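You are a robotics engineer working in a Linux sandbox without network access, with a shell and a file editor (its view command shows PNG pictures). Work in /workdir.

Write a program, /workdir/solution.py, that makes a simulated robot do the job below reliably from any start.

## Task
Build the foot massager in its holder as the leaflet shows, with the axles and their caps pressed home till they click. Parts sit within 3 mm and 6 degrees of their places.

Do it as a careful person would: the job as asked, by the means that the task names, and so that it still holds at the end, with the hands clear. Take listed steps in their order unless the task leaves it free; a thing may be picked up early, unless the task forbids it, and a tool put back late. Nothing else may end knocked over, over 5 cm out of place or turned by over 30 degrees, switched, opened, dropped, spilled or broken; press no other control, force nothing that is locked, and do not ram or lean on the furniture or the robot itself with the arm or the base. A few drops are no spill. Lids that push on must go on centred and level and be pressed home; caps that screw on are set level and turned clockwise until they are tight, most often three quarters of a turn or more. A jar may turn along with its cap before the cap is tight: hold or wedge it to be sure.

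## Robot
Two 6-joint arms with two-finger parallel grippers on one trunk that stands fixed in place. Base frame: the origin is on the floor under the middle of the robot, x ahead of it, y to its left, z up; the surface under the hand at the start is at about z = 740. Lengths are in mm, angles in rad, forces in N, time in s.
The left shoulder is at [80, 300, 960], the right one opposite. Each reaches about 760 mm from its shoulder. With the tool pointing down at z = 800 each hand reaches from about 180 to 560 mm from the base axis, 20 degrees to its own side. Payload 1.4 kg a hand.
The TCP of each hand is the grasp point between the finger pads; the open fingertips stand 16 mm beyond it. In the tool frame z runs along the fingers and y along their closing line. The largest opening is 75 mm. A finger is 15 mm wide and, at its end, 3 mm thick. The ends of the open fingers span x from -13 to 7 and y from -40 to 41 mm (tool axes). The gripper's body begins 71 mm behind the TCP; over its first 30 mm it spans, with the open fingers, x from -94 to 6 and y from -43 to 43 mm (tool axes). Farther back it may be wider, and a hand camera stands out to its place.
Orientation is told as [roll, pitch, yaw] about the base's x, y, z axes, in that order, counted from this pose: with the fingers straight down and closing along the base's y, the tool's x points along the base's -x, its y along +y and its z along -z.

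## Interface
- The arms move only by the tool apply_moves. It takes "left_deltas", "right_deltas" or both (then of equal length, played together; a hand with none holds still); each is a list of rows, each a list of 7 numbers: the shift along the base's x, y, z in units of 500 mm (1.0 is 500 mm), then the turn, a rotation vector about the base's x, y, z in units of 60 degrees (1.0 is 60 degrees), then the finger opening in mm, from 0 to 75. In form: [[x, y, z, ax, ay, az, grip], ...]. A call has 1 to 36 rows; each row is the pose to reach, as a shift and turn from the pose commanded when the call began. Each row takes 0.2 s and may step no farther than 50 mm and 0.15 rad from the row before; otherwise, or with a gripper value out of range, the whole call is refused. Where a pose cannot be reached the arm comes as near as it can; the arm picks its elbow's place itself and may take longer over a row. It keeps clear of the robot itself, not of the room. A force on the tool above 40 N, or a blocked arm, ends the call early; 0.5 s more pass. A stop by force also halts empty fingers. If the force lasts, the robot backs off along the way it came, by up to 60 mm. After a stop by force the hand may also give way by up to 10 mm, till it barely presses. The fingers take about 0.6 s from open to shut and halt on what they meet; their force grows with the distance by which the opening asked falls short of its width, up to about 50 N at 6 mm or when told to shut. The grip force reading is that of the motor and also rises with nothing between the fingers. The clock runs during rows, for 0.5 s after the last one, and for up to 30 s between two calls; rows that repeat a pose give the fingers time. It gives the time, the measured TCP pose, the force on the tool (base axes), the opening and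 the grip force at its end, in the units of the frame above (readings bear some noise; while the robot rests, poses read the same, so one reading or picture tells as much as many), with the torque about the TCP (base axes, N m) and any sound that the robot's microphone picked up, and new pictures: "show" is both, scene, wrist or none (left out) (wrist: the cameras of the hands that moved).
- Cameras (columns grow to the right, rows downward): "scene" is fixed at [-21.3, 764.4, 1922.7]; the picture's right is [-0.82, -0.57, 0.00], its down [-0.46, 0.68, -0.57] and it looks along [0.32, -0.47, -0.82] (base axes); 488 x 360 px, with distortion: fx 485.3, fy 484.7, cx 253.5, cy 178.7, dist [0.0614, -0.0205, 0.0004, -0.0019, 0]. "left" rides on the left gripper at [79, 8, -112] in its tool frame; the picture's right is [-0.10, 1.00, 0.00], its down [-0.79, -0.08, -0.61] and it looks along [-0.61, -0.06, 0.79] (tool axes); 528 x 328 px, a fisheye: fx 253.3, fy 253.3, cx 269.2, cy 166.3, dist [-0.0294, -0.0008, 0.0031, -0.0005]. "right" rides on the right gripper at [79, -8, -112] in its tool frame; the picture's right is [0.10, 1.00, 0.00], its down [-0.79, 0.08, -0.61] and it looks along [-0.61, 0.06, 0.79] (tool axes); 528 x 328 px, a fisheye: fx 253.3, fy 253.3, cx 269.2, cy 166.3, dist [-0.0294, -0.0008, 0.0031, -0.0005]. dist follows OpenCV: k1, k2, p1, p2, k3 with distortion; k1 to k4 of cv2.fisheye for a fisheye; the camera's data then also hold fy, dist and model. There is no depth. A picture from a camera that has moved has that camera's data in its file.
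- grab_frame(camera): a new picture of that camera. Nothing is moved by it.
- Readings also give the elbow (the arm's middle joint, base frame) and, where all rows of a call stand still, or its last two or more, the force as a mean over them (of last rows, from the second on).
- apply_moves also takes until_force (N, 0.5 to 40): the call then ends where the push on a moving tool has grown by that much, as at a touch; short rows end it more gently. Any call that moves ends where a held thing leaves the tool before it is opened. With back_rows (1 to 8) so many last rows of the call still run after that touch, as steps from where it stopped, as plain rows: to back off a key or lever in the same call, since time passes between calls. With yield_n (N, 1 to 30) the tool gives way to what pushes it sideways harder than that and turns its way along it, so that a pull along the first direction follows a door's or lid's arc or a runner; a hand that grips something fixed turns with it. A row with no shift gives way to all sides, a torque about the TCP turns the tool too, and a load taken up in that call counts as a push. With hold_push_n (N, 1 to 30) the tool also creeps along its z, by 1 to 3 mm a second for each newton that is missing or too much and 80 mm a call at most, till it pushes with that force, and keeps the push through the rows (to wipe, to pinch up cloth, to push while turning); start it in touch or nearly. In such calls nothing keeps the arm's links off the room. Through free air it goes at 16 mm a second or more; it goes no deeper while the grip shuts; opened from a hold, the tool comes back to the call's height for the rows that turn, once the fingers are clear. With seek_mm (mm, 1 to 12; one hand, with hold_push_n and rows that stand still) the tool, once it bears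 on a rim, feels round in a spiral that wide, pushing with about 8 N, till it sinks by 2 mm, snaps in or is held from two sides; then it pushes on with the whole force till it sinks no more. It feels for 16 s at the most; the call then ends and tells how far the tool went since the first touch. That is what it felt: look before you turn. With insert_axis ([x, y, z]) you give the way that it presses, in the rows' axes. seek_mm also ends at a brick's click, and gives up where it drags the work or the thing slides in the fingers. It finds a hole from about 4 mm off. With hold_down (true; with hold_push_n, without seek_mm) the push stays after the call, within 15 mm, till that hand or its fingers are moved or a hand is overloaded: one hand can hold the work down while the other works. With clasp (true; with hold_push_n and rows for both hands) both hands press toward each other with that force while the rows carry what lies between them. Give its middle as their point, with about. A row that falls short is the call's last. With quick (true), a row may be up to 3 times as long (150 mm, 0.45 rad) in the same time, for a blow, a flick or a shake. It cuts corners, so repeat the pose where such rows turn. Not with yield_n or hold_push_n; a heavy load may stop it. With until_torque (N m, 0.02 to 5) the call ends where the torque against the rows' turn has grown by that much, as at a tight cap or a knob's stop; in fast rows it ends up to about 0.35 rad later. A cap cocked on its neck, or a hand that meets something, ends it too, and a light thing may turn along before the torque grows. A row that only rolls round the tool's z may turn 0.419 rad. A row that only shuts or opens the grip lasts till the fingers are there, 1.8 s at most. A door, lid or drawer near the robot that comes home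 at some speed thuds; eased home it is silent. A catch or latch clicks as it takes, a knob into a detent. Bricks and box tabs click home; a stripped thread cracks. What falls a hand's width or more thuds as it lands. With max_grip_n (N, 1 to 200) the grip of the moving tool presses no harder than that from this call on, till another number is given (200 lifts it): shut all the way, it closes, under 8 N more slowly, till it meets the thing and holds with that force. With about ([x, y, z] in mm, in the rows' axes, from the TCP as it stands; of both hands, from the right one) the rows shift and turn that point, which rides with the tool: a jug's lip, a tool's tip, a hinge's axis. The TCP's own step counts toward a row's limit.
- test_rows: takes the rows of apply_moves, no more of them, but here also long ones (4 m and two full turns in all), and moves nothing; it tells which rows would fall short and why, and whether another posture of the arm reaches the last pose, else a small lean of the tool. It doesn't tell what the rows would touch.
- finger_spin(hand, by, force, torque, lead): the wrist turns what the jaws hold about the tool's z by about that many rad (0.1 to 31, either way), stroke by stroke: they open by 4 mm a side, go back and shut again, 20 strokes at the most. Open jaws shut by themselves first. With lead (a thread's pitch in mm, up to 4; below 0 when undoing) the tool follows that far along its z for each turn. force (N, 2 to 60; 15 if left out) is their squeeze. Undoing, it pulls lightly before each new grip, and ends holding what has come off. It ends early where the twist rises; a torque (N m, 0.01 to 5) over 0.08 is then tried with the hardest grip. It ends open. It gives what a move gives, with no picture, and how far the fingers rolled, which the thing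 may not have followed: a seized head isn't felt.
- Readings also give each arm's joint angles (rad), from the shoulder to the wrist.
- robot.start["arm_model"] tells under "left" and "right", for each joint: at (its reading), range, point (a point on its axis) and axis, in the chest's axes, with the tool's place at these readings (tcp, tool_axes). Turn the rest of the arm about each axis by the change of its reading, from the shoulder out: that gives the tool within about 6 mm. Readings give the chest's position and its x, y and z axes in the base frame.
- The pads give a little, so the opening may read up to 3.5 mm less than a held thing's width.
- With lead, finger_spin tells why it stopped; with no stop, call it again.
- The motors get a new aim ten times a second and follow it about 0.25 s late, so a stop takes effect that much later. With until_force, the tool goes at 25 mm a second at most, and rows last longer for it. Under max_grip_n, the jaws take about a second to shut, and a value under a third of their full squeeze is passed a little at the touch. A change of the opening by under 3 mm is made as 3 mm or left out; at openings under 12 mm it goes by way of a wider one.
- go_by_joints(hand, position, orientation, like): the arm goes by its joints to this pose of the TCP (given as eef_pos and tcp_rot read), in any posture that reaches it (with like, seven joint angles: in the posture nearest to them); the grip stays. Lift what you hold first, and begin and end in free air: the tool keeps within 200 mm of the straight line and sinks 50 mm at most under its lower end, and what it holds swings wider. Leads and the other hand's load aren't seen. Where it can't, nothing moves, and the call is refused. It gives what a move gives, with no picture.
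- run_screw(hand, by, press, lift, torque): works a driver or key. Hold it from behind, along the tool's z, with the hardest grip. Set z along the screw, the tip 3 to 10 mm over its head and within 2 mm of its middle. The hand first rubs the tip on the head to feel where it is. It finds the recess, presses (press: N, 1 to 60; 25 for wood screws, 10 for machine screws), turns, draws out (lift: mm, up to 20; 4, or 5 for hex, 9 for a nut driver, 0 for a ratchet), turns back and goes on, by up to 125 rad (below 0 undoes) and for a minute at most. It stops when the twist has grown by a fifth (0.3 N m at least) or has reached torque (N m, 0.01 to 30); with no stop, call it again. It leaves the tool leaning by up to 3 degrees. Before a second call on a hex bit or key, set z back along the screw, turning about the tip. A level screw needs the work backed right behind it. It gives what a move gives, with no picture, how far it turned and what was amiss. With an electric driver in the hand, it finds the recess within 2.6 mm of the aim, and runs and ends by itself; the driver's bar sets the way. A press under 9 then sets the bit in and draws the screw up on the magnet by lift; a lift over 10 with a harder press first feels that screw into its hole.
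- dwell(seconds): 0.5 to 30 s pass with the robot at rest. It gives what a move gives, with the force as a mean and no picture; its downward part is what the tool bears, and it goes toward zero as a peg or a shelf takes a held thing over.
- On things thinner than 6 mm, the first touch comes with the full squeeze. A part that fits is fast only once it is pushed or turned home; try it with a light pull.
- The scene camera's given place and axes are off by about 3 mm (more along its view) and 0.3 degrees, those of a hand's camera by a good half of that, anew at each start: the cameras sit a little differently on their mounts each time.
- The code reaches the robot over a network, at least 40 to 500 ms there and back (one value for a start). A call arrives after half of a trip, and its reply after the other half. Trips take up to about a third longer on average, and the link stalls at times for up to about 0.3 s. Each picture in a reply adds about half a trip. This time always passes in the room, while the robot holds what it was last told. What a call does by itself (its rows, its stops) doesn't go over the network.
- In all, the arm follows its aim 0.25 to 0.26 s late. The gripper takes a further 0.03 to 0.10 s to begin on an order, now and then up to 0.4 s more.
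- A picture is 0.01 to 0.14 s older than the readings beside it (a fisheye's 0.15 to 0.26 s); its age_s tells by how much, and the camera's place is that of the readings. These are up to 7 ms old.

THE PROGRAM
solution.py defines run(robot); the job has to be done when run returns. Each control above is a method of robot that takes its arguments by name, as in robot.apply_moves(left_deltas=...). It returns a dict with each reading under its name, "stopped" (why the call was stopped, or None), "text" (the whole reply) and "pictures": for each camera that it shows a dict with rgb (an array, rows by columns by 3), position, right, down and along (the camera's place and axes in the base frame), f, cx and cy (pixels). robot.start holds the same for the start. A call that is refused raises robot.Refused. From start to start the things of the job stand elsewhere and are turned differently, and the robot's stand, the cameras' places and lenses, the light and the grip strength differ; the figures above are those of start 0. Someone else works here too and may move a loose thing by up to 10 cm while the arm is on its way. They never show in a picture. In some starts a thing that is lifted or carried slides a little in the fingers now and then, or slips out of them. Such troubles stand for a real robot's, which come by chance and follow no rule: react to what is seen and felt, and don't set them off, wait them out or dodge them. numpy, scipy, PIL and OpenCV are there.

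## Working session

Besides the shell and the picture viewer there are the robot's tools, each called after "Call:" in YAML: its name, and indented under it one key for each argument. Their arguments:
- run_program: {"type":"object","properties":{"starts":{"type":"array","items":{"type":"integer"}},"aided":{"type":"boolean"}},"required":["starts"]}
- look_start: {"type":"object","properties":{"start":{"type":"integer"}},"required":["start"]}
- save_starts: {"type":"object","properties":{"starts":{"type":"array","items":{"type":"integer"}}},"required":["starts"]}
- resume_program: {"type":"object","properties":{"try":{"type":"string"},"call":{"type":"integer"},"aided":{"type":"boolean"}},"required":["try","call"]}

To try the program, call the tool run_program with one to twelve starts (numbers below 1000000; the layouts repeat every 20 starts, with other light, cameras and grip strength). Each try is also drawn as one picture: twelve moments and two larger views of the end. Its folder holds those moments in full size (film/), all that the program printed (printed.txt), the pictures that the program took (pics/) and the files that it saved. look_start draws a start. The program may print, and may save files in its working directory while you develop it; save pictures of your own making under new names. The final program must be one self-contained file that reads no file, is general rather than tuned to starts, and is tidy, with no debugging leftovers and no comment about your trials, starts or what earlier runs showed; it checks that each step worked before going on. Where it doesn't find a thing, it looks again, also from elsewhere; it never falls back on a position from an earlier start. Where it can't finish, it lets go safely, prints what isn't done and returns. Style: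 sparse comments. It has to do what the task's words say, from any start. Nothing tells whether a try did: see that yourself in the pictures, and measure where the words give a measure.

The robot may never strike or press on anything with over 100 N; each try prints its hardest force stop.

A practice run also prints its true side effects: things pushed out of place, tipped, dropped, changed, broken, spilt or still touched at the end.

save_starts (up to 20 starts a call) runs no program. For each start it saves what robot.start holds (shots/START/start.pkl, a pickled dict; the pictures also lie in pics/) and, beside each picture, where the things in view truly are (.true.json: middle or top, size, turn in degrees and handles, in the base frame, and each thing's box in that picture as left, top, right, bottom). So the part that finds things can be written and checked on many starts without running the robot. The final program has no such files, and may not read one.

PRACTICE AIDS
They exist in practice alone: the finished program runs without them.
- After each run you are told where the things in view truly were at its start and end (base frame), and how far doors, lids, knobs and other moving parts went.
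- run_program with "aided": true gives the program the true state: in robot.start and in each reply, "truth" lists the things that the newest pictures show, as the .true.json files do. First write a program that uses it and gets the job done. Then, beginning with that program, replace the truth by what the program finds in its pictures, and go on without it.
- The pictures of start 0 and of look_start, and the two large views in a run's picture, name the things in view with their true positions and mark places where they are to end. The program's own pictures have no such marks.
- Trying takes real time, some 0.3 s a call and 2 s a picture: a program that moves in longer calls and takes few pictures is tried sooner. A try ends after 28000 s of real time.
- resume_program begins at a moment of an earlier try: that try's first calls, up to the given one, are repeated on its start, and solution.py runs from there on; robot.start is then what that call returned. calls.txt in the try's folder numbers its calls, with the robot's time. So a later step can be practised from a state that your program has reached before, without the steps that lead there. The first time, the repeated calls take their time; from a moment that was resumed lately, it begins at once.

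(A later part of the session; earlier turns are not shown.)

```bash
cd /workdir && cat src/70_rig.py src/80_plan.py
```

```text
JERK = np.array([0.001, 0.002, 0.002, 0.002, 0.0015, 0.002])


class Rig:
    """The robot with its map: looking, and moving clear of what is known."""

    def __init__(self, robot):
        self.robot, self.map, self.sounds = robot, Map(), ""
        self.arms = self.map.arms = [Arm(side, robot.start) for side in ("left", "right")]
        for arm in self.arms:
            self.map.add(arm, np.r_[FAULT_SPREAD, WOBBLE])
        self.scene = self.map.add(Thing(None, camera_frame(robot.start["pictures"]["scene"])), np.repeat([4, 0.006], 3))
        self.draw = np.random.default_rng(0)

    def other(self, arm):
        return self.arms[arm is self.arms[0]]

    def view(self, mount):
        if mount is self.scene:
            return View(self.robot.grab_frame(camera="scene")["pictures"]["scene"], mount, np.eye(4))
        picture = self.robot.grab_frame(camera=mount.side)["pictures"][mount.side]
        mount.reckon(camera_frame(picture) @ inverse(mount.camera), mount.q)
        return View(picture, mount, mount.camera)

    def measure(self, *mounts):
        views = [self.view(mount) for mount in mounts]
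        self.map.fit(views)
        return views

    def look(self, *mounts):
        """Takes pictures and brings the map up to date: what they gainsay goes, and what is missing is sought."""
        views = self.measure(*mounts)
        trusted = [view for view in views if view.mount is self.scene or self.trusts(view)]
        if len(trusted) == len(views):
            for thing in list(self.map.things):
                if thing.clash > 0.2 and not thing.parent and thing.kind not in (LEAFLET, HOLDER):
                    self.map.remove(thing)
        wanted = [pattern for pattern in UPRIGHT if len(self.map.of(pattern[0].family)) < STOCK[pattern[0].family]]
        added = self.map.detect(trusted, wanted) if wanted else []
        if added:
            self.map.fit(trusted, added)
        for view in trusted:
            if self.map.of("holder") and not self.map.of("leaflet"):
                self.map.find_leaflet(view, self.map.of("holder")[0])
        return views

    def trusts(self, view):
        votes = [1 if thing.support > 0.5 and thing.clash < 0.1 else -1 if thing.clash > 0.2 else 0
                 for thing in view.things if thing.parent not in self.arms]
        return sum(votes) >= 0 and np.trace(self.map.vagueness(view.mount)[1][3:, 3:]) < 0.015 ** 2

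    def order(self, arm, aim, control, **arguments):
        try:
            reply = getattr(self.robot, control)(**arguments)
        except self.robot.Refused as why:
            raise Trouble(f"a move was refused ({why})") from why
        short = reply["stopped"] or ("out of reach" if "out of reach" in reply["text"] else None)
        before, arm.aim = arm.reading, aim
        for each in self.arms:
            each.read(reply)
        if short:
            arm.aim, arm.sure = arm.q.copy(), "commanded pose is now the measured" in reply["text"]
        share = 0.97 * np.exp(-norm(gap(arm.reading, before) * SELF_SPAN) / 150)
        arm.wobble *= share
        arm.nudge(np.zeros(len(arm.index)))
        self.map.fade(arm.index[-6:], share)
        self.map.loosen(arm, np.r_[0 * FAULT_SPREAD, WOBBLE * np.sqrt(1 - share ** 2)])
        self.sounds += str(reply.get("heard", ""))
        if short:
            raise Trouble(f"the {arm.side} arm was stopped ({short})")

    def send(self, arm, aims, rest=1, **options):
        rows = arm.rows(aims)
        self.order(arm, aims[-1], "apply_moves", **{arm.side + "_deltas": rows + rows[-1:] * rest}, **options)

    def anchor(self, arm):
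        """Gives the arm, in free air, a commanded pose that is known again."""
        frame = arm.forward(arm.q)
        self.order(arm, arm.q.copy(), "go_by_joints", hand=arm.side, position=frame[:3, 3].tolist(),
                   orientation=Rotation.from_matrix(frame[:3, :3] @ DOWN).as_euler("xyz").tolist(),
                   like=np.insert(arm.q, 2, 0).tolist())
        arm.sure = True

    def ease(self, arm):
        self.send(arm, arm.spaced(np.array([arm.aim, arm.q]), 15))

    def drive(self, arm, postures, pace=30):
        aims = arm.spaced(arm.aims(postures), pace)
        for part in np.array_split(aims, (len(aims) + 32) // 33):
            self.send(arm, part)
            if np.any(np.abs(arm.aim - arm.q) > 2 * arm.drag(arm.q) + 0.025):
                self.ease(arm)
                raise Trouble(f"the {arm.side} arm was held back")

    def glide(self, arm, goal, pace=15):
        postures = arm.line(goal)
        if arm.leeway(postures).min() < 0:
            raise Trouble(f"a pose lies beyond the {arm.side} arm")
        self.drive(arm, postures, pace)

    def settle(self, arm, goal, point, slack, along=None):
        """Edges the hand on, with the fewest joints, until its point (tool frame) is within slack of the goal's.

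        What lies along the given step counts only as height. Tells how many moves it took.
        """
        sets = grid(*[(0, 1)] * 6)[1:]
        count = np.eye(6) if along is None else np.eye(6) - np.outer(along / along[2] - np.eye(6)[2], np.eye(6)[2])
        for moves in range(14):
            measure = count @ lever(arm.frame[:3, :3] @ point) / slack[:, None]
            miss = measure @ gap(goal, arm.frame)
            if norm(miss) < 1:
                break
            slope = measure @ arm.jacobian(arm.q)
            steps = sets * (np.linalg.pinv(slope * sets[:, None]) @ miss)
            cost = norm(steps @ slope.T - miss) ** 2 + sets @ (norm(slope.T) * JERK) ** 2
            step = steps[cost.argmin()]
            step, before = step * min(1, 0.02 / np.abs(step).max()), arm.q
            self.send(arm, arm.pulse(step), rest=0)
            arm.learn(step, arm.q - before)
        return moves

    def grip(self, arm, opening, **options):
        arm.grip = float(opening)
        self.send(arm, arm.aim[None], **options)

    def clearance(self, arm, q, opening, load=None, skip=(), alone=False):
        """For each posture, the least distance of the arm and its load from anything else."""
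        centres, radii = arm.balls(q, int(opening), load)
        own = len(radii) - (0 if load is None else len(load))
        least = (centres[:, :own, 2] - radii[:own]).min(1) - TABLE + 8
        blocks = [(thing.frame, thing.kind.block) for thing in self.map.things
                  if thing not in skip and thing.parent not in self.arms]
        for frame, block in blocks + FIXTURES:
            back = inverse(frame)
            rough = block_distance(carry(back, centres[:, ::12]), block).min(1)
            near = rough < least.clip(max=60) + 150
            if near.any():
                least[near] = np.minimum(least[near], (block_distance(carry(back, centres[near]), block) - radii).min(1))
        if not alone:
            other = self.other(arm)
            theirs, sizes = other.balls(other.angles, int(other.width), other.load_balls())
            big = sizes > 8.5
            theirs, sizes = np.vstack([theirs[big], other.frame[:3, 3]]), np.r_[sizes[big], 25 + other.width / 2]
            big = radii > 4
            near = np.flatnonzero(cdist(centres[:, :14].reshape(-1, 3), theirs[::4]).reshape(len(q), -1).min(1) < 290)
            for k in near:
                least[k] = min(least[k], (cdist(centres[k, big], theirs) - sizes - radii[big, None]).min() - 42)
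        return least

    def route(self, arm, goal):
        """Postures that lead to the goal, by way of at most three others, with room to spare."""
        start, load = arm.angles, arm.load_balls()
        ends = self.clearance(arm, np.array([start, goal]), arm.width, load)

        def eased(q, rise, back):
            frame = arm.forward(q)
            inward = unit((arm.base - frame[:3, 3]) * [1, 1, 0])
            return arm.backward(shifted(frame, rise * UP + back * inward))

        options = [[]]
        for _ in range(150):
            top, back = self.draw.uniform(830, 1130), self.draw.uniform(0, 1, 2) ** 2 * 260
            vias = [eased(q, max(top - arm.forward(q)[2, 3], 0), b) for q, b in zip((start, goal), back)]
            perch = self.perch(arm, np.degrees(self.draw.normal((start[0] + goal[0]) / 2, 0.3)), np.degrees(goal[5] / 2))
            options += [vias, [vias[0]], [vias[1]], [(vias[0] + vias[1]) / 2], [vias[0], perch, vias[1]]]
        options = [np.array([start, *vias, goal]) for vias in options]
        options = [corners for corners in options if len(corners) == 2 or arm.leeway(corners[1:-1]).min() > 0.06]
        spans = [norm(np.diff(corners, axis=0) * [450, 450, 350, 220, 180, 130]) for corners in options]
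        best, best_room = None, -1e9
        order = np.argsort([span.sum() + 40 * len(span) for span in spans])
        for k in order[np.unique(np.r_[0, np.linspace(0, len(order) - 1, 90)].astype(int))]:
            way = np.r_[0, np.cumsum(spans[k] + 1e-6)]
            marks = np.union1d(np.linspace(0, way[-1], int(way[-1] / 22) + 2), way)
            postures = np.stack([np.interp(marks, way, joint) for joint in options[k].T], 1)
            wanted = np.minimum(np.minimum(ends[0] + 0.12 * marks, ends[1] + 0.12 * (way[-1] - marks)) - 1.5, 28)
            room = (self.clearance(arm, postures, arm.width, load) - wanted).min()
            if room > best_room:
                best, best_room = postures[1:], room
            if room > 0:
                break
        if best_room < -8:
            raise Blocked(f"the {arm.side} arm has no free way")
        return best

    def travel(self, arm, goal):
        """Moves the arm to a posture; the other one makes way if it has to."""
        try:
            postures = self.route(arm, goal)
        except Blocked:
            self.park(self.other(arm))
            postures = self.route(arm, goal)
        self.drive(arm, postures)

    def park(self, arm):
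        try:
            self.drive(arm, self.route(arm, self.perch(arm, -25)))
        except Blocked:
            for each in (self.other(arm), arm):
                self.drive(each, self.route(each, self.perch(each, -25)))

    def perch(self, arm, waist, roll=0.0):
        """A high posture near the shoulder, turned toward the middle by waist."""
        q = arm.backward(pose(arm.base + [270, 0, 85], tool(0, 14)))
        return q + np.radians([waist, 0, 0, 0, 0, roll])

    @staticmethod
    def apart(arm, q, avoid):
        centres, radii = arm.balls(q, int(arm.width))
        return all((cdist(centres, theirs) - sizes - radii[:, None]).min() > 75 for theirs, sizes in avoid)

    def observe(self, arm, targets, worth, avoid=()):
        """Takes the camera to the free place of most worth that shows all the targets, if there is one."""
        q = self.draw.uniform([-1.2, -0.6, 0.7, 0, 0.9, -1.85], [1.5, 1.3, 2.8, 1.45, 2.25, 1.85], (40000, 6))
        q[:, 3] = np.pi - q[:, 1] - q[:, 2] - q[:, 3]
        q = np.vstack([arm.angles, q[arm.leeway(q) > 0.1]])
        cameras = arm.truly(q) @ arm.camera
        eyes = cameras[:, None, :3, 3]
        rays = unit((targets - eyes) @ cameras[:, :3, :3])
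        shows = (rays[..., 2] > 0.64) & (rays[..., 1] > -0.5) & ((rays[..., 1] < -0.06) | (np.abs(rays[..., 0]) > 0.6))
        merit = worth(eyes[:, 0]) + 0.7 * (np.arange(len(q)) == 0)
        order = np.flatnonzero((shows & ~shelved(eyes, targets - eyes)).all(1))
        order = order[np.argsort(-merit[order])][:600]
        free = (k for k in order if self.apart(arm, q[k], avoid) and self.clearance(arm, q[k:k + 1], arm.width)[0] > 25)
        for k in itertools.islice(free, 4):
            try:
                if k:
                    self.drive(arm, self.route(arm, q[k]))
                    self.ease(arm)
                return True
            except Blocked:
                pass
        return False
# The leaflet's steps: what goes on the three axles, and how high above the base board.
STEPS = [((AXLE,) * 3, -AXLE_DEPTH), ((RIBBED, KNOBBED, RIBBED), 0), ((KNOBBED, RIBBED, KNOBBED), 42), ((RAIL,), 84),
         ((KNOBBED, RIBBED, KNOBBED), 98), ((RIBBED, KNOBBED, RIBBED), 140), ((END,), 182), ((CAP,) * 3, 200)]
OPENING = {"axle": 34, "roller": 58, "board": 70, "cap": 42}
HOVER, THREAD, HARDEST = 30.0, 30.0, 40


class Seat:
    """The place of one part in the massager."""

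    def __init__(self, kind, slot, height):
        self.kind, self.slot, self.height, self.part = kind, slot, height, None
        self.local = pose([slot * PITCH, 0, BASE_TOP + height])
        self.entry = AXLE_DEPTH if kind is AXLE else AXLE_LENGTH - AXLE_DEPTH - height
        self.clicks = kind in (AXLE, CAP)

    def __str__(self):
        return f"the {self.kind.name} at {self.height:.0f} mm over hole {self.slot + 2}"


def grips(kind):
    """Ways to hold an upright part, as tool poses in its frame."""
    found = []
    if kind is AXLE:
        for tilt, height in grid((60, 66, 72), (78, 90, 105)):
            found.append(pose([0, 0, height], tool(0, tilt)) @ pose([3, 0, -3]))
    elif kind.family == "roller":
        for tilt in range(10, 51, 5):
            found.append(pose([0, 0, 27], tool(0, tilt)) @ pose([3, 0, -4]))
    else:
        for tilt, along in grid(range(0, 51, 10 if kind is CAP else 5), (0,) if kind is CAP else (-60, -23, 0, 23)):
            height = 2 + 5 * (np.cos(np.radians(tilt)) + np.sin(np.radians(tilt)))
            found.append(pose([along, 0, height], tool(0, tilt)) @ pose([-2, 0, -11]))
    return np.array(found)


def turns(kind):
    """The turns about its own axis that leave a part as it is."""
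    return standing(0, 0, np.radians(np.arange(0, 360, 180 if kind.family == "board" else 12)), 0)


def approach(kind, frames):
    """Where the hand waits before it takes a part and after it has let go."""
    if kind is AXLE:
        return shifted(frames, -45 * unit(frames[..., :3, 2] * [1, 1, 0]) + 10 * UP)
    return shifted(frames, (55 if kind.family == "roller" else 45) * UP)


class Planner:
    """Rates the ways to take a part and to set it down; an infinite cost marks what cannot be done."""

    def __init__(self, rig):
        self.rig = rig

    def strain(self, arm, frames, opening, least, **options):
        """The cost of having the hand at each of these poses."""
        flat = frames.reshape(-1, 4, 4)
        cost = np.full(len(flat), np.inf)
        near = np.flatnonzero(arm.leeway(arm.backward(flat)) > -0.1) if len(flat) else []
        if len(near):
            q = arm.posture(flat[near])
            leeway = arm.leeway(q)
            good = (leeway > 0.06) & (norm(gap(arm.truly(q), flat[near]) * SELF_SPAN) < 1)
            if good.any():
                room = self.rig.clearance(arm, q[good], opening, alone=True, **options) - least
                cost[near[good]] = np.where(room > 0, 3 * np.exp(-room / 4) + 3 * np.exp(-leeway[good] / 0.12), np.inf)
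        return cost.reshape(frames.shape[:-2])

    def at_table(self, arm, kind, frame, holds, part=None):
        """For each hold, the least cost of taking or leaving a part at this frame, and the tool pose for it."""
        frames = frame @ turns(kind)[None] @ holds[:, None]
        cost = np.zeros(frames.shape[:2])
        for way in (frames, approach(kind, frames), shifted(frames, 50 * UP)):
            good = np.isfinite(cost)
            cost[good] = np.maximum(cost[good], self.strain(arm, way[good], OPENING[kind.family], 3, skip=[part]))
        best = np.arange(len(holds)), cost.argmin(1)
        return cost[best], frames[best]

    def at_seat(self, arm, seat, holds):
        """For each hold, the least cost of fitting a part, and the tool pose with the part at its seat."""
        kind = seat.kind
        frames = self.rig.holder.frame @ seat.local @ turns(kind)[None] @ holds[:, None]
        cost = np.zeros(frames.shape[:2])
        for rise, least in ((seat.entry + HOVER, 6), (seat.entry, 4), (max(seat.entry - THREAD - 6, 0), 3)):
            good = np.isfinite(cost)
            here = self.strain(arm, shifted(frames[good], rise * UP), 2 * kind.block[1] + 12, least)
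            cost[good] = np.maximum(cost[good], here)
        good = np.isfinite(cost)
        if seat.clicks and good.any():
            aims = arm.pushing(arm.posture(frames[good]), HARDEST)
            centres, radii = arm.balls(aims, 30)
            room = np.min([(block_distance(carry(inverse(frame), centres), block) - radii).min(1)
                           for frame, block in FIXTURES], 0) - 12
            cost[good] += np.where((room > 0) & (arm.leeway(aims) > 0.04), 2 * np.exp(-np.abs(room) / 8), np.inf)
        best = np.arange(len(holds)), cost.argmin(1)
        return cost[best], frames[best]

    def spots(self, kind):
        """Free places on the table, the roomiest first."""
        places = grid(np.arange(230, 561, 15), np.arange(-380, 301, 15), (TABLE + 10,))
        room = np.min([block_distance(carry(inverse(thing.frame), places), thing.kind.block)
                       for thing in self.rig.map.things if thing.parent not in self.rig.arms], 0)
        balls, found = kind_balls(kind), []
        while room.max() > kind.block[1] + 16 and len(found) < 30:
            place = places[room.argmax()]
            room[norm(places - place) < 45] = 0
            for yaw in np.radians(np.arange(0, 180, 30)) if kind.family == "board" else (0.0,):
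                frame = standing(*place[:2], yaw)
                if all((block_distance(carry(inverse(thing.frame) @ frame, balls[:, :3]), thing.kind.block)
                        - balls[:, 3]).min() > 14 for thing in self.rig.map.things if thing.parent not in self.rig.arms):
                    found.append(frame)
        return found

    def fetch(self, parts, seat):
        """The best arm, part and tool pose to take it, and where to leave it if that hand cannot fit it."""
        kind, arms = seat.kind, self.rig.arms
        holds = grips(kind)
        ends = {arm: self.at_seat(arm, seat, holds)[0] for arm in arms}
        starts = [(arm, part, *self.at_table(arm, kind, part.frame, holds, part)) for arm in arms for part in parts]

        def cheapest(onward, spot):
            return [((cost + onward[arm]).min(), arm, part, frames[(cost + onward[arm]).argmin()], spot)
                    for arm, part, cost, frames in starts]

        options = cheapest(ends, None)
        if kind is not AXLE and min([option[0] for option in options], default=0) > 3:
            for spot in self.spots(kind):
                there = {arm: self.at_table(arm, kind, spot, holds)[0] for arm in arms}
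                second = min((there[arm] + ends[arm]).min() for arm in arms)
                options += cheapest({arm: there[arm] + second + 2.5 for arm in arms}, spot)
        cost, *choice = min(options, key=lambda option: option[0], default=[np.inf])
        if np.isinf(cost):
            raise Trouble(f"no {kind.name} is within reach")
        return choice
```

```bash
cd /workdir && cat src/90_job.py
```

```text
ROUGH = np.array([2.5, 2.5, 2.5, 0.04, 0.04, 0.04])
FINE = np.array([0.7, 0.7, 3.0, 0.02, 0.02, 0.04])


class Job(Rig):
    def __init__(self, robot):
        super().__init__(robot)
        self.plan = Planner(self)
        self.steps = [[Seat(kind, k - len(kinds) // 2, height) for k, kind in enumerate(kinds)]
                      for kinds, height in STEPS]

    @property
    def holder(self):
        return self.map.of("holder")[0]

    @property
    def clicked(self):
        return "snap" in self.sounds or "click" in self.sounds

    def survey(self):
        for arm in self.arms:
            self.drive(arm, np.linspace(arm.angles, self.perch(arm, np.degrees(arm.angles[0])), 10))
            self.drive(arm, np.linspace(arm.angles, self.perch(arm, -70), 10), 40)
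        self.look(self.scene)
        for arm in self.arms:
            for waist, roll in ((30, 0), (25, 70), (-15, -70), (-30, 0)):
                self.drive(arm, np.linspace(arm.angles, self.perch(arm, waist, roll), 10), 40)
                self.look(arm)
        self.look(self.scene)

    def loose(self, kind):
        return [part for part in self.map.things if part.kind is kind and part.parent not in (self.holder, *self.arms)]

    def make_way(self, arm, postures):
        other = self.other(arm)
        if not self.apart(other, other.angles, [arm.balls(q, 75) for q in postures]):
            self.park(other)

    def go(self, arm, frame, *later):
        postures = arm.posture(np.array([frame, *later]))
        self.make_way(arm, postures)
        self.travel(arm, postures[0])

    def sight(self, arm, part):
        self.map.loosen(part, [1, 1, 0, 0, 0, 0.02])
        self.look(arm)
        if part not in self.map.things or part.clash > 0.2:
            raise Trouble(f"the {part.kind.name} is not where it was")

    def take(self, arm, part, goal):
        kind = part.kind
        local = inverse(part.frame) @ goal
        arm.grip = OPENING[kind.family]
        self.go(arm, approach(kind, goal), goal)
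        self.sight(arm, part)
        self.glide(arm, part.frame @ local)
        self.sight(arm, part)
        self.settle(arm, part.frame @ local, np.zeros(3), ROUGH)
        self.grip(arm, 0)
        if not -6 < arm.width - 2 * kind.block[1] < 3:
            self.grip(arm, OPENING[kind.family])
            raise Trouble(f"the {kind.name} is not between the fingers")
        self.map.hand_over(part, arm)
        arm.load = part
        self.map.loosen(part, [0.7, 2, 0.7, 0.03, 0.02, 0.03])
        self.measure(arm)
        lifted = shifted(arm.frame, 52 * UP)
        for _ in range(3):
            if lifted[2, 3] - arm.frame[2, 3] > 6:
                self.glide(arm, lifted, 10)

    def release(self, arm, parent, local, spread):
        part, arm.load = arm.load, None
        self.grip(arm, min(2 * part.kind.block[1] + 16, 75))
        self.map.put(part, parent, local, spread)

    def leave(self, arm, spot):
        part = arm.load
        cost, goal = self.plan.at_table(arm, part.kind, spot, inverse(part.local)[None])
        if np.isinf(cost[0]):
            raise Trouble(f"the {part.kind.name} cannot be set down")
        spot = goal[0] @ part.local
        self.go(arm, shifted(goal[0], 45 * UP), goal[0])
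        self.look(arm)
        self.glide(arm, shifted(spot, 6 * UP) @ inverse(part.local))
        self.settle(arm, shifted(spot, -1 * UP) @ inverse(part.local), np.zeros(3), ROUGH)
        self.release(arm, None, standing(*part.place[:2], heading(part.frame)), [3, 3, 0.15, 0.002, 0.002, 0.05])
        self.glide(arm, approach(part.kind, arm.frame))
        self.look(arm)

    def mouth(self, seat):
        """Where the underside of the part first meets what it fits on or in."""
        frame = self.holder.frame @ seat.local @ pose(seat.entry * UP)
        if seat.kind is not AXLE:
            axles = [other.part for other in self.steps[0] if other.slot == seat.slot or seat.kind.family == "board"]
            tops = np.array([carry(axle.frame, AXLE_LENGTH * UP) for axle in axles])
            frame[:3, 3] = tops.mean(0)
            if len(tops) > 1:
                frame[:3, :3] = turn(2, np.arctan2(*(tops[2] - tops[0])[1::-1]))
        return frame

    def aligned(self, arm, seat, rise):
        """The tool pose that holds the load on the axis of its seat, this far above the mouth."""
        mouth = self.mouth(seat)
        yaw = heading(inverse(mouth) @ arm.load.frame)
        if seat.kind.family == "board":
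            yaw = np.pi * round(yaw / np.pi)
        return mouth @ standing(0, 0, yaw, rise) @ inverse(arm.load.local)

    def offset(self, arm, seat):
        return carry(inverse(self.mouth(seat)), arm.load.place)

    def watch(self, arm, target, postures):
        """Brings the other camera to where it sees the target from the side."""
        other = self.other(arm)
        sight = unit((target - (arm.truly(postures[0]) @ arm.camera)[:3, 3]) * [1, 1, 0])

        def worth(eyes):
            way = unit(target - eyes)
            return -np.abs(norm(target - eyes) - 190) / 100 - 2 * np.abs(way @ sight) - 2 * np.abs(way[:, 2] + 0.4)

        if self.observe(other, target + grid((0,), (0,), (-30, 40)), worth, [arm.balls(q, 50) for q in postures]):
            return [arm, other]
        self.make_way(arm, postures)
        return [arm]

    def swing(self, arm, seat, rise):
        """The posture from which the shoulder alone, which keeps to its arc, lowers the load into the mouth."""
        q = arm.posture(self.aligned(arm, seat, 0))
        rate = (lever(arm.load.place - arm.frame[:3, 3]) @ arm.jacobian(q))[:, 1]
        return q + np.eye(6)[1] * rise / rate[2], rate

    def enter(self, arm, seat, eyes):
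        for attempt in range(6):
            self.drive(arm, np.linspace(arm.angles, self.swing(arm, seat, 12 if attempt else 9)[0], 8)[1:], 8)
            self.ease(arm)
            for _ in range(4):
                self.measure(*eyes)
                q, rate = self.swing(arm, seat, 7)
                goal = shifted(arm.truly(q), np.r_[self.draw.normal(size=2), 0] * min(attempt, 3) * 0.4)
                if self.settle(arm, goal, arm.load.local[:3, 3], FINE, rate) < 3:
                    break
            depth = 7 if seat.clicks else 15
            aim = arm.q.copy()
            aim[1] += arm.drag(arm.q)[1] - (self.offset(arm, seat)[2] + depth) / rate[2]
            self.send(arm, arm.spaced(np.array([arm.aim, aim]), 4))
            log('  dipped', self.offset(arm, seat), 'F', arm.force, 'lag', ((arm.aim - arm.q) * 1000).round())
            if self.press(arm, seat) if seat.clicks else self.offset(arm, seat)[2] < -7:
                return
            self.glide(arm, self.aligned(arm, seat, 12), 8)
        raise Trouble(f"{seat} does not go on")

    def press(self, arm, seat):
        """Pushes the load straight down, harder and harder, till it clicks."""
        self.sounds, start = "", arm.q.copy()
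        for force in range(8, HARDEST + 1, 4):
            self.send(arm, arm.spaced(np.array([arm.aim, arm.pushing(start, force)]), 10), rest=2)
            log('  press', force, self.offset(arm, seat), lean(arm.load.frame).round(1), 'F', arm.force, self.sounds)
            if self.clicked or arm.force[2] > 33:
                break
        self.send(arm, arm.spaced(np.array([arm.aim, (arm.q + start) / 2]), 15))
        log('  relaxed', self.offset(arm, seat), lean(arm.load.frame).round(1), 'F', arm.force, self.sounds)
        return self.clicked

    def fit(self, arm, seat):
        part = arm.load
        cost, ends = self.plan.at_seat(arm, seat, inverse(part.local)[None])
        if np.isinf(cost[0]):
            raise Trouble(f"{seat} cannot be fitted as it is held")
        postures = arm.posture(shifted(ends[0], (seat.entry + np.array([HOVER, -min(THREAD, seat.entry)]))[:, None] * UP))
        if seat.clicks:
            postures = np.vstack([postures, arm.pushing(postures[1], HARDEST / 2), arm.pushing(postures[1], HARDEST)])
        self.make_way(arm, postures[:1])
        self.travel(arm, postures[0])
        eyes = self.watch(arm, self.mouth(seat)[:3, 3], postures)
        self.map.loosen(part, [1.5, 0.2, 1.5, 0.01, 0.04, 0.01])
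        self.measure(*eyes)
        self.enter(arm, seat, eyes)
        if not seat.clicks:
            self.glide(arm, self.aligned(arm, seat, -min(THREAD, seat.entry)), 5)
            log('  threaded', self.offset(arm, seat), lean(arm.load.frame).round(1), 'F', arm.force)
        self.release(arm, self.holder, seat.local, [0.7, 0.7, 1.5, 0.01, 0.01, 0.005])
        seat.part = part
        self.glide(arm, approach(part.kind, arm.frame))

    def mount(self, seat):
        while not seat.part:
            checkpoint(self)
            self.look(self.scene)
            t0 = time.process_time()
            arm, part, goal, spot = self.plan.fetch(self.loose(seat.kind), seat)
            log('PLAN #%d' % self.robot.n, seat, arm.side, part.place, goal[:3, 2], None if spot is None else spot[:2, 3], round(time.process_time() - t0, 1))
            self.take(arm, part, goal)
            log('  width', arm.width, 'in hand', part.local[:3, 3], part.local[:3, 2])
            if spot is None:
                self.fit(arm, seat)
            else:
                self.leave(arm, spot)

    def inspect(self, step):
        """Looks at the parts of a step from the front."""
        middle = carry(self.holder.frame, (BASE_TOP + max(step[0].height, 0) + step[0].kind.height / 2) * UP)
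        front = self.holder.frame[:3, 1] * -np.sign(self.holder.frame[0, 1])
        targets = middle + grid((0,), (-65, 65), (-20, 30))

        def worth(eyes):
            way = unit(eyes - middle)
            return -np.abs(norm(eyes - middle) - 220) / 100 + 3 * way @ front - 2 * np.abs(way[:, 2] - 0.3)

        arm = self.arms[int(middle[1] < 0)]
        self.park(self.other(arm))
        if self.observe(arm, targets, worth):
            self.measure(arm)
        for seat in step:
            part = seat.part
            log('  seated', part.local[:3, 3] - seat.local[:3, 3], part.local[:3, 2] * 57, round(part.support, 2), part.clash)

    def build(self):
        if not self.map.things:
            self.survey()
        for step in self.steps:
            if not all(seat.part for seat in step):
                for seat in step[::-1]:
                    self.mount(seat)
                self.inspect(step)
        for arm in self.arms:
            self.park(arm)
```

```bash
cd /workdir && ls runs/017_start2 | head -30 && grep -v '^  look' runs/017_start2/log.txt | cut -c1-220 | head -220
```

```text
calls.txt
film
film.png
log.txt
moves.txt
o005_scene.jpg
o007_left.jpg
o009_left.jpg
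o011_left.jpg
o013_left.jpg
o015_right.jpg
o017_right.jpg
o019_right.jpg
o021_right.jpg
o022_scene.jpg
o023_scene.jpg
o025_left.jpg
o027_left.jpg
o029_left.jpg
o037_left.jpg
o037_right.jpg
o041_left.jpg
o041_right.jpg
o046_left.jpg
o046_right.jpg
o057_scene.jpg
o059_right.jpg
o061_right.jpg
o065_right.jpg
o072_left.jpg
  MAP #5 22
  MAP #7  +cap[171. -33.]
CHECKPOINT 22 clock 45.0 wall 30 cpu 6
PLAN #23 the axle at -14 mm over hole 3 left [ 465.33 -189.67  747.99] [ 0.25 -0.83 -0.5 ] None 0.3
  settle #27 0 0 calls [ 0.7  0.  -2.1  0.  -0.7 -0.6] -> [ 0.7  0.  -2.1  0.  -0.7 -0.6]
  width 8.9 in hand [87.98 -2.13 57.77] [-0.86 -0.   -0.51]
  settle #44 3 3 calls [-1.3 -1.9 -0.6 -0.5 -0.1 -0. ] -> [ 0.1  0.  -0.  -0.1 -0.2  0.4]
  settle #46 0 0 calls [-0.5 -0.1 -0.4 -0.1 -0.1 -0. ] -> [-0.5 -0.1 -0.4 -0.1 -0.1 -0. ]
  dipped [ 1.14  1.17 -3.95] F [-1.2 -0.1  2.5] lag [ 1. 35.  1. -0. -1.  0.]
  press 8 [ 1.85  0.28 -5.8 ] 0.9 F [ 0.  -1.3  4.9] 
  press 12 [ 3.89 -0.41 -9.07] 1.3 F [ 0.2 -2.9  6.5] 
  press 16 [  4.75  -0.31 -10.76] 1.6 F [ 0.  -2.1 12.1] 
  press 20 [  6.1    0.46 -12.47] 1.8 F [ 0.3 -2.1 13.6] 
  press 24 [  7.04   0.68 -15.26] 1.9 F [ 1.  -4.6 14.9] 
   #53 ['heard: snap']
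  press 28 [  7.73   0.61 -18.1 ] 2.3 F [-1.4 -2.4 19.9] snap
  relaxed [  0.32  -0.04 -13.45] 1.0 F [-0.7 -0.1 -1.7] snap
CHECKPOINT 56 clock 98.2 wall 85 cpu 9
PLAN #57 the axle at -14 mm over hole 2 right [ 469.14 -238.17  747.95] [ 0.56 -0.66 -0.5 ] None 0.2
  settle #63 2 2 calls [ 2.7  1.2 -0.4  0.5 -0.8  0.1] -> [ 0.7 -0.5  0.   0.1 -0.4 -0.2]
  width 8.6 in hand [64.91 -0.92 42.62] [-0.87 -0.01 -0.5 ]
  settle #78 2 2 calls [ 3.9  0.5  1.8  0.2 -0.6  0. ] -> [ 0.8 -0.   0.7 -0.2 -0.   0.2]
  dipped [-0.24  0.24 -2.18] F [-1.4 -2.1  3.9] lag [-0. 35. -0.  2. -2.  3.]
  press 8 [-1.74  0.88 -5.05] 0.6 F [1.3 1.2 5.3] 
  press 12 [-3.96  0.62 -7.9 ] 1.0 F [1.1 1.2 8.6] 
  press 16 [ -5.72   0.83 -11.26] 1.5 F [ 2.5  4.6 10.8] 
  press 20 [ -7.08   3.95 -14.71] 1.9 F [ 1.7  3.9 13.5] 
  press 24 [ -8.16   4.19 -16.83] 2.1 F [ 0.5  2.7 18.4] 
   #85 ['heard: snap']
  press 28 [ -8.47   5.31 -22.15] 2.7 F [ 2.4  4.3 19.9] snap
  relaxed [ -2.49  -1.58 -13.42] 1.4 F [-1.4  1.2 -1.2] snap
CHECKPOINT 88 clock 153.7 wall 151 cpu 12
PLAN #89 the axle at -14 mm over hole 1 right [ 472.19 -285.65  747.81] [ 0.69 -0.52 -0.5 ] None 0.2
  settle #95 2 2 calls [ 2.3  2.4  1.9  0.5 -0.2  0.4] -> [ 0.1 -1.4  0.4  0.2  0.5 -0.2]
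  width 8.7 in hand [88.12 -2.1  54.5 ] [-0.88  0.01 -0.47]
  settle #107 2 2 calls [ 2.2  2.5 -1.1  0.5 -0.5  0. ] -> [ 0.6  0.5  1.5  0.1  0.  -0.7]
  dipped [ 0.29 -0.98 -4.64] F [-1.7 -2.4  1.4] lag [ 0. 26.  0. 12.  0.  2.]
  press 8 [-1.92 -1.8  -7.35] 0.6 F [0.3 0.7 5.8] 
  press 12 [ -4.23   0.07 -11.68] 1.2 F [-0.9  1.1  8.2] 
  press 16 [ -5.55   1.3  -13.49] 1.6 F [ 1.5  1.2 11.5] 
  press 20 [ -7.17   1.66 -15.41] 2.1 F [ 0.6  1.4 15.5] 
   #113 ['heard: snap']
  press 24 [-10.91   4.33 -22.01] 2.9 F [ 1.3  1.5 18. ] snap
  relaxed [ -5.17  -1.12 -15.45] 1.5 F [ 0.   0.5 -0.8] snap
  seated [-0.4   0.1   0.16] [-0.1  -0.19 57.  ] 0.95 0.0
  seated [-0.76  1.06  0.25] [ 0.94  0.85 56.99] 0.93 0.0
  seated [-0.04  0.23  0.03] [-0.55  0.08 57.  ] 0.92 0.0
CHECKPOINT 120 clock 206.2 wall 209 cpu 14
PLAN #121 the ribbed roller at 0 mm over hole 3 right [277.46 192.63 739.91] [ 0.19  0.68 -0.71] None 0.5
  settle #127 1 1 calls [ 3.8  1.5  2.4  0.5 -0.2 -0. ] -> [-0.2 -0.8 -0.1 -0.5  0.2 -0.1]
  width 35.4 in hand [17.58 -0.84 19.15] [-0.69 -0.02 -0.73]
  settle #145 5 5 calls [-0.4 -0.6  3.7  0.  -0.9  0. ] -> [ 0.2  0.4  0.4 -0.3 -0.3 -1. ]
  settle #149 2 2 calls [ 1.  -1.   0.4 -0.6 -0.5  0. ] -> [-0.4 -0.   0.8 -0.3 -0.4  0.5]
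  dipped [ -0.    -0.26 -11.88] F [0.6 0.4 1.5] lag [-1. 34. -0. -0. -1. -1.]
  threaded [  0.58  -0.53 -29.04] 0.3 F [6.1 4.2 1.7]
   #152 ['heard: thud']
CHECKPOINT 153 clock 261.4 wall 267 cpu 18
PLAN #154 the knobbed roller at 0 mm over hole 2 left [ 292.34 -119.81  739.96] [ 0.14 -0.56 -0.82] None 0.5
  settle #162 3 3 calls [ 2.5 -0.7  2.  -0.2 -0.   1.7] -> [-0.4 -1.4  0.9  0.2 -0.3 -0.3]
  width 37.0 in hand [12.94 -1.68 25.76] [-0.58  0.02 -0.82]
  settle #184 10 10 calls [-0.7  0.5 -0.4  0.  -0.3 -0. ] -> [ 0.1 -0.2  0.8 -0.4 -0.1  0.8]
  settle #188 2 2 calls [-0.6 -0.5  0.3 -0.6 -0.2 -0. ] -> [-0.1  0.2  0.4 -0.3 -0.1  1.1]
  dipped [ -0.15  -0.27 -14.48] F [-0.7  0.3  0.9] lag [-0. 25.  1. -1. -3. -0.]
  threaded [  1.39   1.97 -35.3 ] 1.1 F [ 3.6 -1.8  0.5]
   #191 ['heard: thud']
CHECKPOINT 192 clock 323.2 wall 332 cpu 21
PLAN #193 the ribbed roller at 0 mm over hole 1 right [510.57 -22.49 740.01] [ 0.31  0.48 -0.82] None 0.4
  settle #198 0 0 calls [ 1.5 -0.4  1.5  0.4 -0.  -0.8] -> [ 1.5 -0.4  1.5  0.4 -0.  -0.8]
  width 35.2 in hand [11.62 -1.14 25.19] [-0.57 -0.   -0.82]
  settle #216 3 3 calls [ 1.  -1.7 -5.2 -0.2  0.5  0. ] -> [ 0.6 -0.2 -0.1  0.  -0.1 -0.6]
  settle #218 0 0 calls [ 0.6 -0.1 -0.6 -0.1 -0.   0. ] -> [ 0.6 -0.1 -0.6 -0.1 -0.   0. ]
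  dipped [ -0.4    0.02 -16.47] F [-2.2 -1.6 -1.1] lag [ 0. 21.  0. -1. -2. -0.]
  threaded [  0.06  -0.32 -31.16] 0.1 F [4.5 2.8 2.2]
   #221 ['heard: thud']
  seated [-0.14 -0.03  0.41] [-0.03  0.01 57.  ] 1.0 0.0
  seated [-0.65  0.14  0.26] [-0.16  0.05 57.  ] 0.93 0.0
  seated [-0.74  0.83  0.45] [-0.26  0.26 57.  ] 1.0 0.0
CHECKPOINT 226 clock 380.4 wall 394 cpu 25
PLAN #227 the knobbed roller at 42 mm over hole 3 right [481.74 -85.46 739.96] [ 0.76  0.07 -0.64] None 0.3
  settle #233 2 2 calls [ 0.4 -1.2  2.5  0.4 -0.4 -0.9] -> [ 0.3  0.4 -0.2  0.1 -0.5 -0. ]
  width 36.8 in hand [17.76 -2.02 22.44] [-0.76  0.01 -0.65]
  settle #254 8 8 calls [ 1.9 -0.7  4.   0.5  0.   0. ] -> [-0.3  0.4  0.1  0.3  0.6  0.4]
  settle #258 2 2 calls [ 0.8 -0.4 -0.2  0.4  0.5  0. ] -> [ 0.3  0.  -0.   0.5  0.3  0.6]
  dipped [ -0.3   -0.01 -16.61] F [-2.6 -1.8 -0.7] lag [-0. 24. -0. -1. -2.  0.]
  threaded [ -2.5    0.5  -37.76] 1.3 F [4.6 3.  1.4]
   #261 ['heard: thud']
CHECKPOINT 262 clock 439.8 wall 458 cpu 28
PLAN #263 the ribbed roller at 42 mm over hole 2 left [499.   42.5 740.1] [ 0.16 -0.69 -0.71] None 0.4
  settle #268 0 0 calls [ 1.  -0.8 -0.1 -0.1  0.1  0.3] -> [ 1.  -0.8 -0.1 -0.1  0.1  0.3]
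  width 37.0 in hand [16.05 -1.84 24.04] [-0.69  0.01 -0.73]
  settle #286 5 5 calls [ 0.6 -0.9  1.3 -0.7 -0.2 -0. ] -> [-0.1  0.   0.2 -0.3 -0.5 -0.8]
  settle #288 0 0 calls [-0.2  0.1 -0.2 -0.3 -0.4 -0. ] -> [-0.2  0.1 -0.2 -0.3 -0.4 -0. ]
  dipped [  0.59  -0.3  -15.99] F [-1.6  0.1  1.4] lag [-0. 23.  1. -3. -3. -1.]
  threaded [ -1.15   1.41 -31.7 ] 0.7 F [ 4.8 -2.2  0.4]
   #291 ['heard: thud']
CHECKPOINT 292 clock 487.1 wall 506 cpu 32
PLAN #293 the knobbed roller at 42 mm over hole 1 left [ 318.95 -270.61  739.96] [ 0.29 -0.71 -0.64] None 0.3
  settle #298 0 0 calls [ 0.6  0.2  1.9 -0.3 -0.2  0.6] -> [ 0.6  0.2  1.9 -0.3 -0.2  0.6]
  width 37.0 in hand [17.05 -1.65 19.66] [-0.77 -0.   -0.64]
  settle #313 1 1 calls [-0.5 -1.7  1.5 -0.2 -0.1 -0. ] -> [-0.4  0.2  0.8  0.2 -0.1  0.3]
  dipped [ -0.74  -0.24 -16.41] F [-2.9  1.   0. ] lag [-1. 20.  3. -3. -2.  0.]
  threaded [  1.16   1.29 -35.21] 0.9 F [ 5.7 -2.4  1.3]
   #316 ['heard: thud']
  seated [-0.2   0.08  0.27] [-0.12  0.06 57.  ] 0.82 0.0
  seated [-0.44  0.21  0.19] [ 0.14  0.1  57.  ] 0.92 0.0
  seated [-1.11 -0.29  0.87] [-0.2   0.01 57.  ] 0.67 0.0
CHECKPOINT 321 clock 535.5 wall 557 cpu 35
PLAN #322 the middle rail at 84 mm over hole 2 left [243.44  -0.91 740.  ] [-0.01 -0.77 -0.64] None 0.1
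  settle #328 2 2 calls [-1.8  1.1 -2.1  0.1  0.8  0.3] -> [-1.6  1.1 -1.1 -0.2  0.7 -0.2]
  width 49.1 in hand [26.16 -2.2  -1.12] [-0.77  0.01 -0.64]
  settle #345 5 5 calls [ 0.4  0.2  3.1 -0.3 -0.1 -0.1] -> [0.4 0.3 0.5 0.5 0.1 0.4]
  settle #353 6 6 calls [1.  1.1 0.1 0.5 0.2 0.5] -> [ 0.1 -0.5  0.3  0.1  0.2 -0.2]
  settle #355 0 0 calls [-0.1 -0.1 -0.6  0.2  0.3 -0.2] -> [-0.1 -0.1 -0.6  0.2  0.3 -0.2]
  dipped [  0.58  -0.26 -16.6 ] F [-1.3  1.3  1. ] lag [-0. 22.  1. -2. -3. -0.]
  threaded [  2.02   0.88 -35.71] 1.0 F [ 5.1 -1.4 -0.4]
   #358 ['heard: thud']
  seated [-0.07 -0.03 -0.18] [-0.18  0.03 57.  ] 0.35 0.0
CHECKPOINT 363 clock 598.4 wall 617 cpu 39
PLAN #364 the knobbed roller at 98 mm over hole 3 right [ 395.82 -403.71  739.92] [ 0.11 -0.7  -0.71] None 0.2
  settle #368 0 0 calls [ 1.1  0.9  1.4 -0.3 -0.5  1. ] -> [ 1.1  0.9  1.4 -0.3 -0.5  1. ]
  width 36.9 in hand [16.1  -0.85 21.34] [-0.73 -0.02 -0.68]
  settle #394 13 13 calls [ 0.1 -0.2  4.2  1.   0.2  0. ] -> [-0.4 -0.  -0.4 -0.6 -0.7 -0.4]
  settle #397 1 1 calls [ 1.5 -1.4 -1.  -0.6 -0.7  0. ] -> [-0.  -0.4  0.1 -0.1 -0.4  0.6]
  dipped [  0.4   -0.08 -17.4 ] F [-2.2 -2.6 -0.5] lag [-1. 24. -0. -0. -1.  0.]
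  threaded [ -0.5    0.48 -36.91] 1.5 F [7.1 4.1 1.6]
CHECKPOINT 401 clock 664.5 wall 692 cpu 43
PLAN #402 the ribbed roller at 98 mm over hole 2 left [355.36 209.25 740.  ] [ 0.18 -0.62 -0.77] None 0.3
  settle #408 2 2 calls [ 2.7 -0.4  1.8  0.  -0.7 -0.3] -> [ 0.2 -0.4  1.   0.1  0.1 -0.3]
  width 35.4 in hand [13.84 -2.38 22.96] [-0.64 -0.01 -0.76]
  settle #429 8 8 calls [-0.8 -1.6  0.9 -0.2 -0.3 -0. ] -> [-0.2  0.2  0.2  0.  -0.   0.3]
  settle #431 0 0 calls [-0.5 -0.2 -0.7  0.1  0.  -0. ] -> [-0.5 -0.2 -0.7  0.1  0.  -0. ]
  dipped [  0.91  -0.37 -16.76] F [-1.4  1.5  0.6] lag [ 0. 21.  2. -4. -3. -0.]
  threaded [  0.35   1.84 -33.21] 0.9 F [ 4.6 -1.3  0.8]
CHECKPOINT 435 clock 720.1 wall 759 cpu 47
PLAN #436 the knobbed roller at 98 mm over hole 1 left [352.84 407.17 739.9 ] [ 0.44 -0.37 -0.82] None 0.2
  settle #442 2 2 calls [ 2.   2.9  1.   0.1 -0.3  1. ] -> [-1.2  0.8 -0.5 -0.   0.3 -0.1]
  width 36.6 in hand [15.2  -2.62 26.13] [-0.59  0.04 -0.81]
  settle #460 5 5 calls [ 1.  -1.   0.9 -0.4 -0.2 -0. ] -> [ 0.3  0.5  0.7  0.  -0.4 -0.9]
  settle #462 0 0 calls [-0.3  0.4 -0.1 -0.1 -0.4 -0. ] -> [-0.3  0.4 -0.1 -0.1 -0.4 -0. ]
  dipped [ -0.49   0.08 -15.48] F [-0.2 -0.2  0.6] lag [-2. 25.  1. -3. -4. -0.]
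  threaded [  1.61   3.09 -32.48] 1.2 F [ 4.3 -1.9  2.9]
  seated [-0.36  0.26 -0.24] [-0.1   0.07 57.  ] 0.97 0.0
  seated [-0.16  0.59 -0.17] [-0.02  0.28 57.  ] 0.66 0.0
  seated [-0.31 -0.18 -0.47] [-0.17 -0.   57.  ] 0.45 0.0
CHECKPOINT 470 clock 776.6 wall 819 cpu 51
PLAN #471 the ribbed roller at 140 mm over hole 3 right [323.07 267.28 739.95] [ 0.25  0.72 -0.64] None 0.2
  settle #477 0 0 calls [-0.6 -0.3  2.   0.7  0.5 -0.2] -> [-0.6 -0.3  2.   0.7  0.5 -0.2]
  width 35.3 in hand [17.   -1.   19.37] [-0.78 -0.01 -0.63]
  settle #494 3 3 calls [ 1.   0.2  4.6  1.  -0.8  0. ] -> [-0.1  0.1 -2.4  0.1 -0.1 -0.6]
Traceback (most recent call last):
  File "solution.py", line 969, in order
    reply = getattr(self.robot, control)(**arguments)
  File "solution.py", line 1535, in call
    o = getattr(s.r, name)(**kw); s.n += 1
Refused: row 2 steps farther than a row can; nothing moved

The above exception was the direct cause of the following exception:

Traceback (most recent call last):
  File "solution.py", line 1613, in run
    try: job.build()
         ~~~~~~~~~^^
  File "solution.py", line 1509, in build
    self.mount(seat)
    ~~~~~~~~~~^^^^^^
  File "solution.py", line 1481, in mount
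    self.fit(arm, seat)
    ~~~~~~~~^^^^^^^^^^^
  File "solution.py", line 1463, in fit
    self.enter(arm, seat, eyes)
    ~~~~~~~~~~^^^^^^^^^^^^^^^^^
  File "solution.py", line 1426, in enter
    if self.settle(arm, goal, arm.load.local[:3, 3], FINE, rate) < 3:
       ~~~~~~~~~~~^^^^^^^^^^^^^^^^^^^^^^^^^^^^^^^^^^^^^^^^^^^^^^
  File "solution.py", line 1568, in settle
    m0 = miss(); ok = _settle(self, arm, goal, point, slack, *more)
                      ~~~~~~~^^^^^^^^^^^^^^^^^^^^^^^^^^^^^^^^^^^^^^
  File "solution.py", line 1033, in settle
    self.send(arm, arm.pulse(step), rest=0)
    ~~~~~~~~~^^^^^^^^^^^^^^^^^^^^^^^^^^^^^^
  File "solution.py", line 1577, in send
    try: return _send(self, arm, aims, *a, **kw)
                ~~~~~^^^^^^^^^^^^^^^^^^^^^^^^^^^
  File "solution.py", line 989, in send
    self.order(arm, aims[-1], "apply_moves", **{arm.side + "_deltas": rows + rows[-1:] * rest}, **options)
    ~~~~~~~~~~^^^^^^^^^^^^^^^^^^^^^^^^^^^^^^^^^^^^^^^^^^^^^^^^^^^^^^^^^^^^^^^^^^^^^^^^^^^^^^^^^^^^^^^^^^^^
  File "solution.py", line 971, in order
    raise Trouble(f"a move was refused ({why})") from why
<run_path>.Trouble: a move was refused (row 2 steps farther than a row can; nothing moved)

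votes end board [230. 380. 740.] [0.12999999523162842, 0.12999999523162842, 0.47999998927116394, 0.12999999523162842, 0.12999999523162842, 0.14000000059604645, 0.019999999552965164, 0.029999999329447746, 0.01999999955296
votes middle rail [381.  52. 848.] [-0.6499999761581421, -0.7400000095367432, -0.44999998807907104, -0.6499999761581421, -0.6899999976158142, -0.6700000166893005, -0.6600000262260437, -0.8700000047683716, -0.870000004768
votes ribbed roller [383.  96. 972.] [0.07000000029802322, 0.07999999821186066, 0.25999999046325684, 0.17000000178813934, -0.07000000029802322, 0.07999999821186066, 0.07999999821186066, 0.05000000074505806, -0.0399999991
votes knobbed roller [381.  98. 861.] [-0.4099999964237213, -0.4300000071525574, -0.44999998807907104, -0.4300000071525574, -0.4000000059604645, -0.4399999976158142, -0.4399999976158142, -0.4300000071525574, -0.430000007
votes knobbed roller [381.   6. 806.] [-0.6700000166893005, -0.6399999856948853, -0.6399999856948853, -0.6600000262260437, -0.7400000095367432, -0.6399999856948853, -0.6399999856948853, -0.7300000190734863, -0.6299999952
votes ribbed roller [381.  52. 862.] [0.25999999046325684, 0.17000000178813934, 0.20000000298023224, 0.33000001311302185, 0.15000000596046448, -0.05000000074505806, 0.23999999463558197, 0.25999999046325684, 0.34000000357
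votes knobbed roller [381.   6. 861.] [-0.6399999856948853, -0.6499999761581421, -0.6700000166893005, -0.6399999856948853, -0.6700000166893005, -0.6700000166893005, -0.6600000262260437, -0.7099999785423279, -0.6700000166
votes knobbed roller [381.  97. 806.] [-0.46000000834465027, -0.46000000834465027, -0.4699999988079071, -0.4300000071525574, -0.4699999988079071, -0.4000000059604645, -0.4399999976158142, -0.46000000834465027, -0.4499999
votes ribbed roller [381.  52. 806.] [0.2800000011920929, 0.18000000715255737, 0.2199999988079071, 0.3199999928474426, 0.15000000596046448, 0.27000001072883606, 0.23000000417232513, 0.30000001192092896, 0.310000002384185
votes knobbed roller [381.  52. 764.] [-0.6000000238418579, -0.6399999856948853, -0.6200000047683716, -0.6200000047683716, -0.5799999833106995, -0.6200000047683716, -0.6100000143051147, -0.6200000047683716, -0.6000000238
votes ribbed roller [381.   7. 764.] [0.23999999463558197, 0.18000000715255737, 0.18000000715255737, 0.09000000357627869, 0.2199999988079071, 0.20000000298023224, 0.25, 0.20999999344348907, 0.25999999046325684, 0.2599999
votes ribbed roller [380.  98. 764.] [0.33000001311302185, 0.25999999046325684, 0.23999999463558197, 0.10999999940395355, 0.3499999940395355, 0.3499999940395355, 0.36000001430511475, 0.23999999463558197, 0.21999999880790
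votes ribbed roller [ 281. -349.  740.] [0.20000000298023224, 0.23000000417232513, 0.23999999463558197, 0.20000000298023224, 0.18000000715255737, 0.23999999463558197, 0.23000000417232513, 0.20000000298023224, 0.200000002
votes knobbed roller [ 217. -157.  740.] [-0.05000000074505806, -0.33000001311302185, -0.17000000178813934, 0.029999999329447746, -0.11999999731779099, -0.10999999940395355, -0.07000000029802322, -0.009999999776482582, -
END wall 862 cpu 54
```

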